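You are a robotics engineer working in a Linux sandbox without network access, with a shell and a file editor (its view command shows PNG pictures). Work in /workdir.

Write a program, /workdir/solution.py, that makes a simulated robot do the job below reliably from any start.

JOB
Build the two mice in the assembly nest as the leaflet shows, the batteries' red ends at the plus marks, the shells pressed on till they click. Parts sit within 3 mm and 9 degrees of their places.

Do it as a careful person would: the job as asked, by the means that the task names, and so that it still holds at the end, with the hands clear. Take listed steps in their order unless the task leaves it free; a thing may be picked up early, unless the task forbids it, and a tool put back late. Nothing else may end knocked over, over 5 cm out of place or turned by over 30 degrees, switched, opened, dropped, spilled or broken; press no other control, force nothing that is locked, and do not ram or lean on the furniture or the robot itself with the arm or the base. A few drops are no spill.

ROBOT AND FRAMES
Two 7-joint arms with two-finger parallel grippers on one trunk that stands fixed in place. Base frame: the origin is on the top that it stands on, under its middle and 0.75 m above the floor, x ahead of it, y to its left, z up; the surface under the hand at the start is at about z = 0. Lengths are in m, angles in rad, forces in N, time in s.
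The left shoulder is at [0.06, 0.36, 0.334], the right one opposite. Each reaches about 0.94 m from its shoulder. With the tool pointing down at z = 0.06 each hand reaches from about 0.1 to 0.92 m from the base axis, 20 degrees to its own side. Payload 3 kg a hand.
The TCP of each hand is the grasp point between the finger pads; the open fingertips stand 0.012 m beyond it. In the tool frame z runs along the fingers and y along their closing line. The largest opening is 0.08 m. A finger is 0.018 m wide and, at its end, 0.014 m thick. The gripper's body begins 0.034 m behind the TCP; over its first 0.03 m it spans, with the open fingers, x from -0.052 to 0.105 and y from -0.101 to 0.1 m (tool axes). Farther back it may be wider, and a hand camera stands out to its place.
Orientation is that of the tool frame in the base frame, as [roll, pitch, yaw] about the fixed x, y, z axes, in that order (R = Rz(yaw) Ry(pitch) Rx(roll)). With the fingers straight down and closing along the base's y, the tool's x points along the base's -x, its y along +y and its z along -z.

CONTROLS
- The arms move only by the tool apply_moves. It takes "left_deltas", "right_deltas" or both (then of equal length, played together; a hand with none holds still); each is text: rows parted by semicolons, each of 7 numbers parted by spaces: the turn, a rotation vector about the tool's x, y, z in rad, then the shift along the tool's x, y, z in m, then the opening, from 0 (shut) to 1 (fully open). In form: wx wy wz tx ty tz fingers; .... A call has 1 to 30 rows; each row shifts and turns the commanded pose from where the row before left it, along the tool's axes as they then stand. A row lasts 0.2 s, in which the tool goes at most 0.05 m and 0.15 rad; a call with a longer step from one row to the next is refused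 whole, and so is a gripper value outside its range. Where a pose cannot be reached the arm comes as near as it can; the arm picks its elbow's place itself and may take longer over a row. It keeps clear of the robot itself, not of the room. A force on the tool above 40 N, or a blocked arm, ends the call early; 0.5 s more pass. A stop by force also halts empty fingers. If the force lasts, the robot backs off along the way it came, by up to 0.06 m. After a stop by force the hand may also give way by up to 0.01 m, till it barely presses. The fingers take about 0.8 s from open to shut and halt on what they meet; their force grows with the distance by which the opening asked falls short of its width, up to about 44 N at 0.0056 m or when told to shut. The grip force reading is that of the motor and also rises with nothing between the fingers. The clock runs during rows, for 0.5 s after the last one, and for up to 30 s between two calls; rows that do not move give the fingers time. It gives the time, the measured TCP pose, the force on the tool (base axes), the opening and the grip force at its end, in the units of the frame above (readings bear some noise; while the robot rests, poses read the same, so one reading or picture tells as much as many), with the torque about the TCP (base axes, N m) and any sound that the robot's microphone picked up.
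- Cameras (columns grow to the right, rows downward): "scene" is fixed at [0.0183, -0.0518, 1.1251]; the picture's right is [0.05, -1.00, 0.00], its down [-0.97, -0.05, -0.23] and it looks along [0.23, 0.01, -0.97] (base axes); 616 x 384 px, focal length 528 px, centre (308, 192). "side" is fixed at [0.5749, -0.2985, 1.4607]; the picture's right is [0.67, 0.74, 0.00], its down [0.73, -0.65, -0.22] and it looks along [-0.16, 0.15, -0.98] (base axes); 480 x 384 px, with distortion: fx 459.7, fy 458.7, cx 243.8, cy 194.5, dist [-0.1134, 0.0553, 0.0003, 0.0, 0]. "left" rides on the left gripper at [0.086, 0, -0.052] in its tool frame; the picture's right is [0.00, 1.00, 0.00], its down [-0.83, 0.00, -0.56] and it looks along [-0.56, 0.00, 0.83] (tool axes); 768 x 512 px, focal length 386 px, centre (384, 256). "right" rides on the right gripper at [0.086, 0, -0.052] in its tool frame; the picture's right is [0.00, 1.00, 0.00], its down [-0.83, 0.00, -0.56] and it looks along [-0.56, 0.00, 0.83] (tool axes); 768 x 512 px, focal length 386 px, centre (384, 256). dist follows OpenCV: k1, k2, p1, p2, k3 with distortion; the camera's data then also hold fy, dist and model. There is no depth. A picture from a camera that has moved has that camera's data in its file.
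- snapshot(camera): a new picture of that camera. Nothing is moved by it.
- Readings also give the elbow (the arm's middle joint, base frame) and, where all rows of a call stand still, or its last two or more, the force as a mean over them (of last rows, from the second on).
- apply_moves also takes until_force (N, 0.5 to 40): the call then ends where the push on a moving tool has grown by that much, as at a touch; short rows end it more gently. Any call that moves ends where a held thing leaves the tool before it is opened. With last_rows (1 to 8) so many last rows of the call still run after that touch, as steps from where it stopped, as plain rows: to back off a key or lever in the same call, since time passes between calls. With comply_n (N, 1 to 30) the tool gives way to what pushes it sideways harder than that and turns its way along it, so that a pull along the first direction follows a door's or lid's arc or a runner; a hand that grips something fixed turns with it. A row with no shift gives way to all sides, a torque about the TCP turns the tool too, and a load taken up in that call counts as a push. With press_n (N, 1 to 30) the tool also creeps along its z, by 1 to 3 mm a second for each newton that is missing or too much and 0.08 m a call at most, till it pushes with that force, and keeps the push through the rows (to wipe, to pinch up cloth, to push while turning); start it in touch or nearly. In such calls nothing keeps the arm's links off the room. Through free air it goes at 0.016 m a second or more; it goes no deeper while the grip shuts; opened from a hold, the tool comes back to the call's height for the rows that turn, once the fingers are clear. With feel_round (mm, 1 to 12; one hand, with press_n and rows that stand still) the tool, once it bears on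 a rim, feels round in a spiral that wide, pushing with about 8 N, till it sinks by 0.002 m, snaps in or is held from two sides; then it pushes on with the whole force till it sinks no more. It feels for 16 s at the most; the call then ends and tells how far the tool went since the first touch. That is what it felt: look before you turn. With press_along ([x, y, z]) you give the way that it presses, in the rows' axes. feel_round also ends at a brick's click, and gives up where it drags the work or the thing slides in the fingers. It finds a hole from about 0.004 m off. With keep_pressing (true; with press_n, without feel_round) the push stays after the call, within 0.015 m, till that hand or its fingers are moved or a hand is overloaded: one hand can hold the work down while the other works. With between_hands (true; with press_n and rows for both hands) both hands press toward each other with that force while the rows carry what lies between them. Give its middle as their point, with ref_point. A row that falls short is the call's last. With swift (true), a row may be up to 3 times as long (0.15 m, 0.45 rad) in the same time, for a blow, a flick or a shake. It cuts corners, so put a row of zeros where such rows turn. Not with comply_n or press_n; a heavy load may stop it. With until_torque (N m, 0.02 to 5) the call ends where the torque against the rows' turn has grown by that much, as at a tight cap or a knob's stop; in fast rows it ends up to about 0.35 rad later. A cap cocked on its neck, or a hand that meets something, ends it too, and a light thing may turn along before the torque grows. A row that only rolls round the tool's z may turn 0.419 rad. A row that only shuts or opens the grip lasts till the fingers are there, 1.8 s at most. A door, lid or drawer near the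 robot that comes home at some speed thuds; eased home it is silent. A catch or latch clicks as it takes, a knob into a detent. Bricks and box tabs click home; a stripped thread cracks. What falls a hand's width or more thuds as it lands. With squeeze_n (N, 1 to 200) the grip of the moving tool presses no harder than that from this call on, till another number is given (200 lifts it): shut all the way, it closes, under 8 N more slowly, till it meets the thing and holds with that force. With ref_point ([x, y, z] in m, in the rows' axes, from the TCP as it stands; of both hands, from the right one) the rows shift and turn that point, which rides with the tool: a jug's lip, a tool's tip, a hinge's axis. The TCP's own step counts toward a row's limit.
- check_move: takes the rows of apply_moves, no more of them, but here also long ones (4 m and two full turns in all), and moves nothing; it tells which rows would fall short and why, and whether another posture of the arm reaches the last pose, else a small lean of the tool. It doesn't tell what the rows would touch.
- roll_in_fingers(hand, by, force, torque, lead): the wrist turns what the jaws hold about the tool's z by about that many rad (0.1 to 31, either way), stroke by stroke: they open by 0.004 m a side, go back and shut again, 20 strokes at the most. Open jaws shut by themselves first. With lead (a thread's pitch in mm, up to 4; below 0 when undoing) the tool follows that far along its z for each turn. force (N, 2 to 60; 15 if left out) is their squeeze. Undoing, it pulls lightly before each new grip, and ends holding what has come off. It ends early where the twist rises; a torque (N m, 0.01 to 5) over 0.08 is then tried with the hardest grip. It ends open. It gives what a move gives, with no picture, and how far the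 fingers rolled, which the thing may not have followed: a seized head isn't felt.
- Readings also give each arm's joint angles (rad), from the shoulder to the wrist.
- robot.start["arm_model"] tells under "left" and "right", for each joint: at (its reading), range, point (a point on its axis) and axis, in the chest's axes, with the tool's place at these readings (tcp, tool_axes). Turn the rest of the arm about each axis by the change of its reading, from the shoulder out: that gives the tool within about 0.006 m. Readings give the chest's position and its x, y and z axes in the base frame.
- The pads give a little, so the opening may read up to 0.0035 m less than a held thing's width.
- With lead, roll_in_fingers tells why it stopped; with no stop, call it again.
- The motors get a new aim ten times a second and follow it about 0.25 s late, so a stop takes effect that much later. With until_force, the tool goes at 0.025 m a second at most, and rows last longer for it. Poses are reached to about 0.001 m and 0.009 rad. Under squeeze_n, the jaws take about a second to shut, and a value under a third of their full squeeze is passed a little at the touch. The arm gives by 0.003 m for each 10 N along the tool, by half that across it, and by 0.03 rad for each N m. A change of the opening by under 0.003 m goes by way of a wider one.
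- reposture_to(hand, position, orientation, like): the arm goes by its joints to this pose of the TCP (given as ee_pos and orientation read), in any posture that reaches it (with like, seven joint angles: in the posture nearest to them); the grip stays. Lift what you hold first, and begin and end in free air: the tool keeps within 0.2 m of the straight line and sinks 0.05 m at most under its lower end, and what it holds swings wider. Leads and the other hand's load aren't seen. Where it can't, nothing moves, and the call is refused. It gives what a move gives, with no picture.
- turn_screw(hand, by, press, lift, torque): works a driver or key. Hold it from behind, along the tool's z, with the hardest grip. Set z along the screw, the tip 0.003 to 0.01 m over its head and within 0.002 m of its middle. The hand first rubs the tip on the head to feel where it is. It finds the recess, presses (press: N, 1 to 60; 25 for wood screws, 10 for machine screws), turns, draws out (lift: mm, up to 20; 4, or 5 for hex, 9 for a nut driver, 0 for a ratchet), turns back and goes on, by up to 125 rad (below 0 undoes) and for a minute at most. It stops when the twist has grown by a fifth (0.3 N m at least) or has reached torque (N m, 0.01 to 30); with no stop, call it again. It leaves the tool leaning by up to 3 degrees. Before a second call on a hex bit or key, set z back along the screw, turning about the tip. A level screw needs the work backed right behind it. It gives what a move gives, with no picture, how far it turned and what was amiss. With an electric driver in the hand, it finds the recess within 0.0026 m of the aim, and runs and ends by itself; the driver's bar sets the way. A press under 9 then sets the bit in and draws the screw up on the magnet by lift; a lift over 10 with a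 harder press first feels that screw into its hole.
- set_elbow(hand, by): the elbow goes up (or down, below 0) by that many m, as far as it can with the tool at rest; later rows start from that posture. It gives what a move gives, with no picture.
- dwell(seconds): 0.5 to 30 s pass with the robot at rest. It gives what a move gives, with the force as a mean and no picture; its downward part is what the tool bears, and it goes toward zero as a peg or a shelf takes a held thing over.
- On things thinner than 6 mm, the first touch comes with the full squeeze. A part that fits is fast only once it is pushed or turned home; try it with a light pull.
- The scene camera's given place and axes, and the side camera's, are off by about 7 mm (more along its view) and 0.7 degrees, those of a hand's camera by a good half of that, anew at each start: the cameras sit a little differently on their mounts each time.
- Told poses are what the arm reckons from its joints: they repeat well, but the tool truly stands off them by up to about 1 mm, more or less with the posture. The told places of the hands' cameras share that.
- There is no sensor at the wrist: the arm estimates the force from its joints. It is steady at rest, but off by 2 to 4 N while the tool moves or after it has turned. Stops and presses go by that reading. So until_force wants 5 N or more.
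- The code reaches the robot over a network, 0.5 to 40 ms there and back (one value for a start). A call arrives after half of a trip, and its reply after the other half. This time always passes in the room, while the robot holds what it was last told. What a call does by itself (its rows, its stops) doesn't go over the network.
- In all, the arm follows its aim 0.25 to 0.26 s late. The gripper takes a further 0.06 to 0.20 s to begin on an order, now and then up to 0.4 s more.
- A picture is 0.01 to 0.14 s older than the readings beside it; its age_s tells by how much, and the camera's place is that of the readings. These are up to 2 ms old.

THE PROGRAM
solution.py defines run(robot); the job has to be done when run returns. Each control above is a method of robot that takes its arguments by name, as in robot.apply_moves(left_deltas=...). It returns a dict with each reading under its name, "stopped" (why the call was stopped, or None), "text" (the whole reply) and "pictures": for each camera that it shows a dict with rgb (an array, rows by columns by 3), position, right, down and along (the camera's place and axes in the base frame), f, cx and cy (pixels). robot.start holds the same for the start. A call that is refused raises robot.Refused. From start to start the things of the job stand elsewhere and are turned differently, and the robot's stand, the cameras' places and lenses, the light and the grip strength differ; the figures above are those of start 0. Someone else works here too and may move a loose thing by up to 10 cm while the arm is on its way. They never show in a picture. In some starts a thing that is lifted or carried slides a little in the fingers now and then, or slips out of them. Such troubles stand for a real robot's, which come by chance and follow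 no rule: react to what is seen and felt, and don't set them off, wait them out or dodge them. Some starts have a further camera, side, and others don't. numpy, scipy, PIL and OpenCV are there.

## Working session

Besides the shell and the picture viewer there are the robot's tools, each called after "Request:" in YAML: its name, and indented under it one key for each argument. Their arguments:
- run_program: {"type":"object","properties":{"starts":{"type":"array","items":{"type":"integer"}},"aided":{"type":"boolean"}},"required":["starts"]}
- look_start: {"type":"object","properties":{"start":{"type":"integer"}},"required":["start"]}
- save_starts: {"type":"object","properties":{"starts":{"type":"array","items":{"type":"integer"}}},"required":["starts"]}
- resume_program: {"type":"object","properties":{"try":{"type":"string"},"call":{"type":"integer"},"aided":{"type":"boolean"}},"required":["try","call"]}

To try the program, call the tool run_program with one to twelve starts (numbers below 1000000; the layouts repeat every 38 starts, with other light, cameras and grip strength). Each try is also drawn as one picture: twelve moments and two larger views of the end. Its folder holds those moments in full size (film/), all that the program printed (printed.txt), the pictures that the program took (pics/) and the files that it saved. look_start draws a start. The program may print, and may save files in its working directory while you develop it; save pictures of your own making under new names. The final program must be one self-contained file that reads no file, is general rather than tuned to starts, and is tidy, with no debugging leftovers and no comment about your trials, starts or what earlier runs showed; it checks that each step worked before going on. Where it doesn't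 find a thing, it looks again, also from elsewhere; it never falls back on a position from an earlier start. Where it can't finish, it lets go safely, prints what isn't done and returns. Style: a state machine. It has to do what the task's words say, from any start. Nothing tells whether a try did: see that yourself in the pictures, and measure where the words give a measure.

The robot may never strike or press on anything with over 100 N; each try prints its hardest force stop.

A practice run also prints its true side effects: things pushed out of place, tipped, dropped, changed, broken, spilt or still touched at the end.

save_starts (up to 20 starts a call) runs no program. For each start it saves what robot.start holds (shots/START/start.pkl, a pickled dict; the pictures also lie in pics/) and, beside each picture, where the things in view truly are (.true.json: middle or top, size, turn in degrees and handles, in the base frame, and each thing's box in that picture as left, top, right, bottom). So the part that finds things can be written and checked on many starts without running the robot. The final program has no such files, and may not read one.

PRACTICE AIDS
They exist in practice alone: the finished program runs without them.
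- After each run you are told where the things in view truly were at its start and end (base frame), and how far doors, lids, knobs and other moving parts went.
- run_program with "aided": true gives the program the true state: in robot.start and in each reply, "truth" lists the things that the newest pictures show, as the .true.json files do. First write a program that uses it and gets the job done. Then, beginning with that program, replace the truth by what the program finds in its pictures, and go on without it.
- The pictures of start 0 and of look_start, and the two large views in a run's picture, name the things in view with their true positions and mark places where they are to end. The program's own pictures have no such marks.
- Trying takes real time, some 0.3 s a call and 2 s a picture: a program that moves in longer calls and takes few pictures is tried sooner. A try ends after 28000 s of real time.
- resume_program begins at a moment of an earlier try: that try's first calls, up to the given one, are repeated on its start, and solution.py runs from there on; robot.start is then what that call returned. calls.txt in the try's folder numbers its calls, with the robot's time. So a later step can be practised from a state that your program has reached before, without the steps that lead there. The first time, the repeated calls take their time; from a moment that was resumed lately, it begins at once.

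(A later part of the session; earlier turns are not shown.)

View /workdir/v/rv.png

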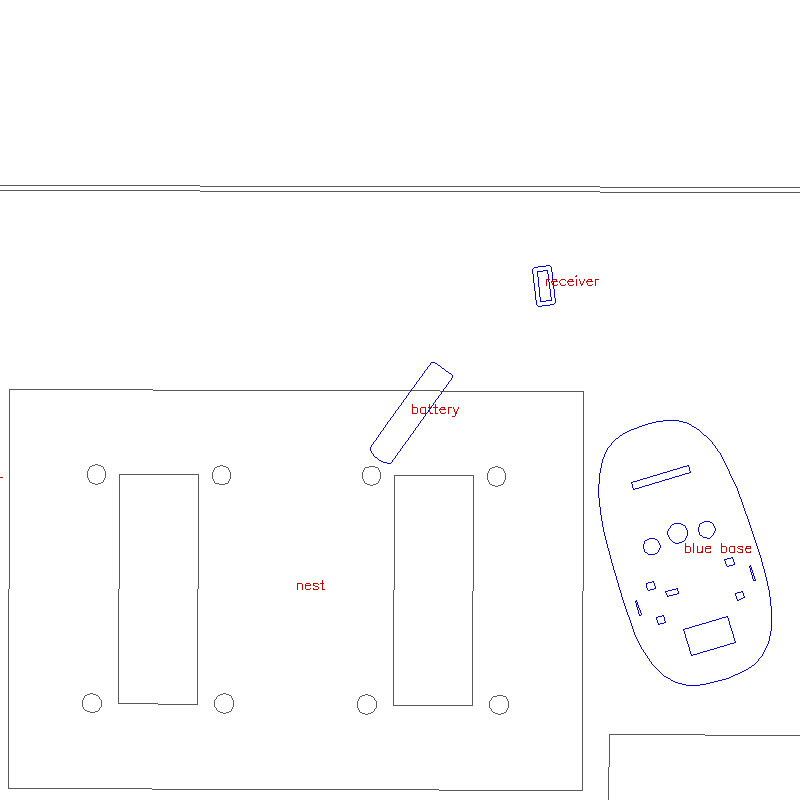

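```bash
cd /workdir; wc -l dev/src/*; ls runs | tail -15
```

```text
   193 dev/src/a_geometry.py
   145 dev/src/b_models.py
   244 dev/src/c_vision.py
   136 dev/src/d_arm.py
   106 dev/src/e_space.py
   143 dev/src/f_rig.py
   192 dev/src/g_kinds.py
   277 dev/src/h_find.py
   294 dev/src/i_plan.py
   486 dev/src/j_job.py
  2216 total
028_start386
028_start387
028_start9
029_start42
029_start43
029_start44
029_start45
029_start46
029_start49
029_start50
029_start51
029_start52
029_start53
029_start68
029_start71
```

```bash
cd /workdir/dev; cat src/a_geometry.py src/d_arm.py src/e_space.py
```

```text
import bisect
import copy
import functools
import itertools
from collections import Counter
from dataclasses import dataclass, replace
from enum import Enum, auto

import cv2
import numpy as np
from scipy import ndimage
from scipy.spatial import ConvexHull
from scipy.spatial.transform import Rotation

MM = 1e-3
DEG = np.pi / 180
UP = np.array([0.0, 0.0, 1.0])


# ---------------------------------------------------------------- poses (4 x 4 matrices)

def shift(x=0.0, y=0.0, z=0.0):
    pose = np.eye(4)
    pose[:3, 3] = x, y, z
    return pose


def turn(axis, degrees):
    pose = np.eye(4)
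    pose[:3, :3] = Rotation.from_euler(axis, degrees, degrees=True).as_matrix()
    return pose


def pose_of(step):
    """The pose for a shift and a rotation vector (six numbers)."""
    pose = shift(*step[:3])
    pose[:3, :3] = Rotation.from_rotvec(step[3:]).as_matrix()
    return pose


def step_of(pose):
    return np.r_[pose[:3, 3], Rotation.from_matrix(pose[:3, :3]).as_rotvec()]


def inverse(pose):
    return np.linalg.inv(pose)


def apply(pose, points):
    """Points of any shape moved by one pose, or a list of points moved by each of many poses."""
    if pose.ndim == 2:
        return (points.reshape(-1, 3) @ pose[:3, :3].T + pose[:3, 3]).reshape(points.shape)
    return points @ np.swapaxes(pose[..., :3, :3], -1, -2) + pose[..., None, :3, 3]


def about(point, motion):
    return shift(*point) @ motion @ shift(*-point)


def gap(a, b):
    """Distance and angle between two poses."""
    step = step_of(inverse(a) @ b)
    return np.linalg.norm(step[:3]), np.linalg.norm(step[3:])


def heading(pose):
    return np.arctan2(pose[1, 0], pose[0, 0]) / DEG


def lean(pose):
    return np.arccos(np.clip(pose[2, 2], -1, 1))


def dot(a, b):
    return (a * b).sum(-1)


def unit(vectors):
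    return vectors / (np.linalg.norm(vectors, axis=-1, keepdims=True) + 1e-12)


# ---------------------------------------------------------------- meshes (drawn in mm)

PAINTS = {  # colours in proportion to the table's
    "table": (1.0, 1.0, 1.0), "white": (1.55, 1.56, 1.72), "blue": (0.58, 0.92, 1.62),
    "green": (0.32, 0.66, 0.45), "red": (1.6, 0.5, 0.44), "lens": (0.68, 0.3, 0.3),
    "black": (0.42, 0.44, 0.49), "hole": (0.3, 0.31, 0.35), "cream": (1.6, 1.6, 1.55),
    "gold": (1.2, 1.05, 0.72), "steel": (1.35, 1.35, 1.38), "plate": (1.2, 1.25, 1.34),
    "slate": (0.58, 0.62, 0.72), "tyre": (1.15, 1.17, 1.27), "cell": (0.41, 0.68, 1.44),
    "rubber": (0.7, 0.72, 0.78), "finger": (2.2, 2.3, 2.5), "paper": (1.6, 1.63, 1.7),
}
PAINT_NAMES = list(PAINTS)
PAINT_COLOURS = np.array(list(PAINTS.values()))


def loft(rings, paint, capped=True):
    """A skin over rings of equal length, which run anticlockwise about the way the skin grows.

    A list of paints names one for each band; the caps take the outer two.
    """
    rings = np.array(rings, float)
    count, size = rings.shape[:2]
    paints = [paint] * (count - 1) if isinstance(paint, str) else paint
    faces, colours = [], []
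    for band in range(count - 1):
        for i in range(size):
            a, b = band * size + i, band * size + (i + 1) % size
            faces += [(a, b, b + size), (a, b + size, a + size)]
            colours += [paints[band]] * 2
    if capped:
        last = (count - 1) * size
        for i in range(1, size - 1):
            faces += [(0, i + 1, i), (last, last + i, last + i + 1)]
            colours += [paints[0], paints[-1]]
    return [(rings.reshape(-1, 3), np.array(faces), colours)]


def level(outline, z):
    return np.c_[outline, np.full(len(outline), z)]


def oblong(x, y, length, width):
    return np.array([(-1, -1), (1, -1), (1, 1), (-1, 1)]) * (length / 2, width / 2) + (x, y)


def circle(x, y, radius, sides=16):
    angles = np.arange(sides) * 2 * np.pi / sides
    return np.c_[x + radius * np.cos(angles), y + radius * np.sin(angles)]


def prism(outline, bottom, top, paint):
    return loft([level(outline, bottom), level(outline, top)], paint)


def box(x, y, length, width, bottom, top, paint):
    return prism(oblong(x, y, length, width), bottom, top, paint)


def lathe(x, y, profile, paint, sides=16):
    """A body of revolution about an upright axis, from (radius, height) pairs."""
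    return loft([level(circle(x, y, radius, sides), z) for radius, z in profile], paint)


def moved(solids, pose):
    return [(apply(pose, points), faces, paints) for points, faces, paints in solids]


class Mesh:
    """Painted triangles (in m) and the edges between them."""

    def __init__(self, solids):
        self.drawing = solids
        starts = np.cumsum([0] + [len(points) for points, _, _ in solids])
        self.points = np.vstack([points for points, _, _ in solids]) * MM
        self.faces = np.vstack([faces + start for (_, faces, _), start in zip(solids, starts)])
        self.paint = np.array([PAINT_NAMES.index(name) for _, _, paints in solids for name in paints])
        a, b, c = self.points[self.faces.T]
        self.normals = unit(np.cross(b - a, c - a) * 1e6)
        sides = np.sort(self.faces[:, [0, 1, 1, 2, 2, 0]].reshape(-1, 2), axis=1)
        self.edges, first, which = np.unique(sides, axis=0, return_index=True, return_inverse=True)
        second = first.copy()
        second[which.ravel()] = np.arange(len(sides))
        self.flanks = one, other = np.array([first, second]) // 3
        bend = (self.normals[one] * self.normals[other]).sum(1)
        self.crease = (one == other) | (self.paint[one] != self.paint[other]) | (bend < 0.8)
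        self.low, self.high = self.points.min(0), self.points.max(0)
        self.centre = (self.low + self.high) / 2
        self.radius = np.linalg.norm(self.high - self.low) / 2
        self.solids = np.split(self.points, starts[1:-1])

    def hulls(self):
        """The planes that bound each solid."""
        return [np.unique(ConvexHull(points).equations.round(6), axis=0) for points in self.solids]

    def joined(self, other, pose):
        return Mesh(self.drawing + moved(other.drawing, shift(*pose[:3, 3] / MM) @ shift(*-pose[:3, 3]) @ pose))


@dataclass(eq=False)
class Thing:
    mesh: Mesh
    pose: np.ndarray
    kind: object = None
    score: float = 0.0      # how well the pictures last showed it

    @property
    def centre(self):
        return apply(self.pose, self.mesh.centre)

    @property
    def points(self):
        return apply(self.pose, self.mesh.points)
# ---------------------------------------------------------------- arms

DOWN = np.diag([-1.0, 1.0, -1.0, 1.0])      # the tool pointing down, its camera toward -x
TIP = 12 * MM                               # how far the fingertips stand beyond the TCP
OPEN = 0.08
JOINT_WEIGHTS = np.array([1, 1, 1, 1, 0.7, 0.7, 0.4])
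SWIVELS = np.array([0] + [side * angle for angle in (0.1, 0.25, 0.45, 0.7, 0.95, 1.2, 1.5, 1.8, 2.1, 2.4) for side in (-1, 1)])

HAND_BALLS = np.array(  # x, y, z, radius in the tool's frame
    [(0, y, z, 0.028) for y in (-0.078, -0.04, 0, 0.04, 0.078) for z in (-0.058, -0.088)]
    + [(x, y, z, radius) for x, z, radius in ((0.085, -0.066, 0.02), (-0.042, -0.0545, 0.012)) for y in (-0.01, 0.01)]
    + [(0.055, 0, -0.082, 0.016), (-0.03, 0, -0.072, 0.024)]
    + [(x, y, -0.125, 0.035) for x, y in ((0, -0.07), (0, 0.07), (0.045, -0.045), (0.045, 0.045))]
    + [(0, 0, z, 0.05) for z in (-0.135, -0.19, -0.245)])


def angle_about(axis, start, end):
    """The turn about an axis that brings one vector toward another."""
    return np.arctan2(np.cross(start, end) @ axis, dot(start, end) - (start @ axis) * (end @ axis))


def two_turns(outer, inner, start, end, branch):
    """The turns about two square axes that bring one vector onto another (NaN if none do)."""
    along_outer, along_inner = (end @ outer)[..., None], (start @ inner)[..., None]
    rest = dot(start, start)[..., None] - along_outer ** 2 - along_inner ** 2
    rest = np.sqrt(np.where(rest > -1e-3, np.abs(rest), np.nan))
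    between = along_outer * outer + along_inner * inner + branch * rest * np.cross(outer, inner)
    return angle_about(outer, between, end), angle_about(inner, start, between)


class Arm:
    """One arm's kinematics, its shape as balls, and what was last read of it."""

    def __init__(self, name, model, chest):
        self.name = name
        self.zero, self.limits = np.array(model["at"]), np.array(model["range"])
        self.anchors = apply(chest, np.array(model["point"]))
        self.axes = unit(np.array(model["axis"]) @ chest[:3, :3].T)
        self.cross = np.cross(np.eye(3), self.axes[:, None])
        tool = shift(*model["tcp"])
        tool[:3, :3] = Rotation.from_matrix(np.transpose(model["tool_axes"])).as_matrix()
        self.tool_at_zero = chest @ tool
        self.shoulder = self.anchors[0]
        self._shape()
        self.pose = self.before = self.aim = self.joints = self.width = self.force = None
        self.opening = OPEN
        self.mount = self.tint = None       # the camera's pose on the hand, and its colour cast
        self.sighted = False                # whether the mount has been measured
        self.load = self.grip = None        # the thing held, and its pose in the tool's frame
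        joints, strain = self.postures(shift(0.4, self.shoulder[1], 0.6) @ DOWN)
        self.rest = joints[strain.argmin()]  # where it waits while the other arm works

    def _shape(self):
        shoulder, _, upper, elbow, wrist = self.anchors[:5]
        fore = wrist - self.axes[4] * (self.axes[4] @ (wrist - elbow))
        balls = [(0, shoulder * (1, 1, share), radius) for share, radius in ((0.1, 0.08), (0.35, 0.065), (0.6, 0.07))]
        balls += [(1, shoulder + side * self.axes[1], 0.065) for side in (-0.062, 0, 0.062)]
        balls += [(1, shoulder + share * (upper - shoulder), 0.068) for share in (0.35, 0.6, 0.8)]
        balls += [(3, elbow + side * self.axes[3], 0.065) for side in (-0.05, 0.05)]
        balls += [(3, fore + share * (wrist - fore), 0.064) for share in (0.1, 0.35)]
        balls += [(4, fore + share * (wrist - fore) + side * self.axes[5], radius) for share, side, radius in (
            (0.55, 0.045, 0.052), (0.78, 0.08, 0.045), (1, 0.07, 0.055), (1, 0, 0.056))]
        balls += [(6, apply(self.tool_at_zero, ball[:3]), ball[3]) for ball in HAND_BALLS]
        self.ball_links, self.ball_centres, self.radii = map(np.array, zip(*balls))

    def spin(self, joint, change):
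        """The motion that a change of one joint's angle gives to the rest of the arm."""
        change, cross = change[..., None, None], self.cross[joint]
        motion = np.zeros(change.shape[:-2] + (4, 4)) + np.eye(4)
        motion[..., :3, :3] += np.sin(change) * cross + (1 - np.cos(change)) * (cross @ cross)
        motion[..., :3, 3] = self.anchors[joint] - motion[..., :3, :3] @ self.anchors[joint]
        return motion

    def links(self, joints):
        spins = (self.spin(joint, change) for joint, change in enumerate(np.moveaxis(joints - self.zero, -1, 0)))
        return np.stack(list(itertools.accumulate(spins, np.matmul)), axis=-3)

    def tool(self, joints):
        return self.links(joints)[..., 6, :, :] @ self.tool_at_zero

    def levelled(self, joints, heights, ups):
        """Joint angles near the given ones that hold the tool at these heights, with these directions of it pointing up."""
        for _ in range(4):
            links = self.links(joints)
            tool = links[..., 6, :, :] @ self.tool_at_zero
            axes, anchors, up = ((poses[..., :3, :3] @ vectors[..., None])[..., 0]
                                 for poses, vectors in ((links, self.axes), (links, self.anchors), (tool, ups)))
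            rising = np.cross(axes, tool[..., None, :3, 3] - anchors - links[..., :3, 3])[..., 2]
            slopes = np.stack([3 * rising, axes[..., 0], axes[..., 1]], axis=-2)
            errors = np.stack([3 * (heights - tool[..., 2, 3]), up[..., 1], -up[..., 0]], axis=-1)
            joints = self.within_limits(joints + (np.linalg.pinv(slopes, 0.05) @ errors[..., None])[..., 0])
        return joints

    def within_limits(self, joints):
        return np.clip(joints, self.limits[:, 0] + 0.07, self.limits[:, 1] - 0.07)

    def balls(self, joints):
        links = self.links(joints)[..., self.ball_links, :, :]
        return (links[..., :3, :3] @ self.ball_centres[..., None])[..., 0] + links[..., :3, 3]

    def spare(self, joints):
        """How far each joint is from its nearer limit."""
        return np.minimum(joints - self.limits[:, 0], self.limits[:, 1] - joints)

    def postures(self, poses):
        """Joint angles that reach each pose, one set for each swivel and fold of the wrist, and their strain.

        The strain is infinite where the angles don't exist or come too near a limit.
        """
        shoulder, elbow, wrist = self.anchors[[0, 3, 4]]
        whole = (poses @ inverse(self.tool_at_zero))[..., None, :, :]
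        toward = (shoulder - whole[..., :3, 3])[..., None, :] @ whole[..., :3, :3] - self.anchors[6]
        roll = np.tile(SWIVELS, 2) - angle_about(self.axes[6], wrist - self.anchors[6], toward[..., 0, :])
        whole = whole @ self.spin(6, -roll)
        seen = ((shoulder - whole[..., :3, 3])[..., None, :] @ whole[..., :3, :3])[..., 0, :] - wrist
        upper, lower = shoulder - elbow, wrist - elbow
        cosine = (upper @ upper + lower @ lower - dot(seen, seen)) / 2 / np.linalg.norm(upper) / np.linalg.norm(lower)
        folded = angle_about(self.axes[3], lower, upper)
        bend = folded - np.sign(folded) * np.arccos(np.where(np.abs(cosine) < 1, cosine, np.nan))
        unbent = self.spin(3, -bend)
        unbent = unbent[..., :3, :3] @ shoulder + unbent[..., :3, 3] - wrist
        twist, nod = two_turns(*self.axes[4:6], unit(seen), unit(unbent), np.repeat([1, -1], len(SWIVELS))[:, None])
        rest = (whole @ self.spin(5, -nod) @ self.spin(4, -twist) @ self.spin(3, -bend))[..., :3, :3]
        options, middle = [], self.limits.mean(1)
        for branch in (1, -1):
            pan, tilt = two_turns(*self.axes[:2], self.axes[2], rest @ self.axes[2], branch)
            left_over = (self.spin(1, -tilt) @ self.spin(0, -pan))[..., :3, :3] @ rest
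            swing = angle_about(self.axes[2], self.axes[3], left_over @ self.axes[3])
            joints = self.zero + np.stack([pan, tilt, swing, bend, twist, nod, roll], axis=-1)
            options.append((joints - middle + np.pi) % (2 * np.pi) - np.pi + middle)
        joints = np.array(options)
        spare = self.spare(joints)
        strain = (0.25 * np.abs(joints[..., 2]) + 0.6 * np.abs(joints[..., 4]) + 0.5 * np.abs(np.tile(SWIVELS, 2))
                  + 6 * np.maximum(0.2 - spare, 0).sum(-1) + 2 * np.maximum(1.0 - joints[..., 3], 0))
        strain = np.where(spare.min(-1) > 0.06, strain, np.inf)
        return np.where((strain[0] <= strain[1])[..., None], *joints), strain.min(0)
# ---------------------------------------------------------------- free space and ways through it

BENCH_DEPTH = 0.715     # the wall stands this far ahead
HEADROOM = 0.06         # all that lies on the bench, and the finished mice, stay below this
MARGIN = 0.025          # the room that a travelling arm keeps, where it can
SHY_OF_OTHER, SHY_OF_SELF = 0.022, 0.011    # the robot stops an arm this far from the other one, and from itself

SLAB = Mesh(box(0, 0, 4000, 4000, -2000, 0, "table"))
TABLE = Thing(SLAB, shift())


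def clearance(points, radii, things, margin=MARGIN):
    """The least distance of each set of balls from the things, if it is under the margin."""
    room = np.full(points.shape[:-1], np.inf)
    for thing in things:
        local = apply(inverse(thing.pose), points)
        near = np.maximum(thing.mesh.low - local, local - thing.mesh.high).max(-1) - radii < margin
        if near.any():
            spots = local[near]
            outside = np.min([(spots @ planes[:, :3].T + planes[:, 3]).max(-1) for planes in thing.mesh.hulls], axis=0)
            room[near] = np.minimum(room[near], outside)
    return np.minimum((room - radii).min(-1), margin)


def ball_gap(centres, radii, other_centres, other_radii):
    squares = (dot(centres, centres)[..., None] + dot(other_centres, other_centres)[..., None, :]
               - 2 * centres @ np.swapaxes(other_centres, -1, -2))
    return (np.sqrt(np.abs(squares)) - radii[:, None] - other_radii).min((-1, -2))


def corners(mesh):
    return np.array(list(itertools.product(*zip(mesh.low, mesh.high))))


class Space:
    """The walls, the post and whatever else stands tall, and ways for an arm between them."""

    def __init__(self, arms):
        self.arms = arms
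        self.side_wall = Thing(SLAB, shift(y=-0.6) @ turn("x", -90))
        self.berths = [Thing(berth_mesh(), shift(*arm.shoulder[:2])) for arm in arms]
        self.stands = [Thing(post_mesh(), shift())] + [Thing(plinth_mesh(), shift(*arm.shoulder[:2])) for arm in arms]
        self.fixed = [Thing(SLAB, shift(x=BENCH_DEPTH) @ turn("y", -90)), self.side_wall] + self.stands
        self.tall = [Thing(Mesh(box(600, 0, 300, 3000, 0, 270, "paper")), shift())]
        self.random = np.random.default_rng(1)

    def lay_out(self, nest, leaflet):
        """The bench ends to the right of this station, and another station begins to its left."""
        y = nest.pose[1, 3]
        self.side_wall.pose[1, 3] = y - 0.68
        self.tall = [leaflet, Thing(Mesh(box(800, 500, 1000, 1000, 0, 270, "paper")), shift(y=y + 0.6))]

    def other(self, arm):
        return self.arms[arm.name == "left"]

    def body_room(self, arm, joints, things, beside):
        """The room round an arm's links and hand, with the other arm at the joint angles beside."""
        other = self.other(arm)
        balls, radii, links = arm.balls(joints).astype(np.float32), arm.radii.astype(np.float32), arm.ball_links
        outer, far, root = links > 1, links > 3, links <= 1
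        return np.minimum.reduce([
            clearance(balls[..., outer, :], radii[outer], self.fixed + self.tall + things),
            clearance(balls[..., far, :], radii[far], self.berths),
            ball_gap(balls, radii, other.balls(beside).astype(np.float32), other.radii.astype(np.float32)) - SHY_OF_OTHER,
            ball_gap(balls[..., far, :], radii[far], balls[..., root, :], radii[root]) - SHY_OF_SELF])

    def travel_room(self, arm, joints, beside):
        """The room round an arm, its fingers and its load, which all keep above the things on the bench."""
        points = corners(fingers_mesh(round(arm.width / MM)))
        if arm.load:
            points = np.vstack([points, apply(arm.grip, corners(arm.load.mesh))])
        points, floor = apply(arm.tool(joints), points), [Thing(SLAB, shift(z=HEADROOM - 0.01))]
        return np.minimum.reduce([self.body_room(arm, joints, floor, beside), clearance(points, 0, floor),
                                  clearance(points, 0.01, self.fixed + self.tall + self.berths)])

    def _rate(self, arm, ways, beside):
        """The cost of ways in joint space, and by how much each falls short of the room that it should keep."""
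        path = np.maximum(1 - np.abs(np.linspace(0, 3, 55)[:, None] - np.arange(4)), 0) @ ways
        room = self.travel_room(arm, path, beside)
        gone = np.cumsum(np.linalg.norm(np.diff(path, axis=1, prepend=path[:, :1]) * JOINT_WEIGHTS, axis=-1), axis=1)
        wanted = np.minimum(room[:, :1] + 0.03 * gone, room[:, -1:] + 0.03 * (gone[:, -1:] - gone))
        short = np.maximum(np.minimum(wanted, 0.7 * MARGIN) - 0.003 - room, 0).sum(1)
        places = arm.tool(path)[..., :3, 3]
        straying = 4 * np.linalg.norm(np.diff(places, axis=1), axis=-1).sum(1) + 10 * places[..., 2].max(1)
        return gone[:, -1] + bool(arm.load) * straying + 30 * short + 100 * (short > 0), short

    def route(self, arm, goal, beside):
        """The corners of a clear way in joint space to the goal, or None. A load is carried low and level."""
        straight = np.linspace(arm.joints, goal, 4)
        ups, heights = np.hsplit(np.linspace(*arm.tool(straight[[0, 3]])[:, 2], 4)[1:3], [3])
        ways, trials, clear = straight[None], np.tile(straight, (4 * bool(arm.load), 1, 1)), 0
        for attempt in range(24):
            if arm.load:
                lifts = np.linspace(0.005, 0.03 + 0.0005 * attempt ** 2, len(trials))[:, None]
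                trials[:, 1:3] = arm.levelled(trials[:, 1:3], heights[:, 0] + lifts, unit(ups))
            ways = np.concatenate([ways, trials])
            costs, short = self._rate(arm, ways, beside)
            costs[0] -= 0.2 * (attempt == 0)
            ways, clear = ways[np.argsort(costs)[:5]], clear + (short[costs.argmin()] == 0)
            if clear > (3 if arm.load and attempt else 0):
                break
            trials = self.random.choice(ways, 40)
            trials[:, 1:3] = arm.within_limits(trials[:, 1:3] + (0.15, 0.4, 0.07, 0.7)[attempt % 4] * self.random.normal(size=(40, 2, 7)))
        if not clear:
            return None
        return straight[-1:] if np.array_equal(ways[0], straight) else ways[0, 1:]
```

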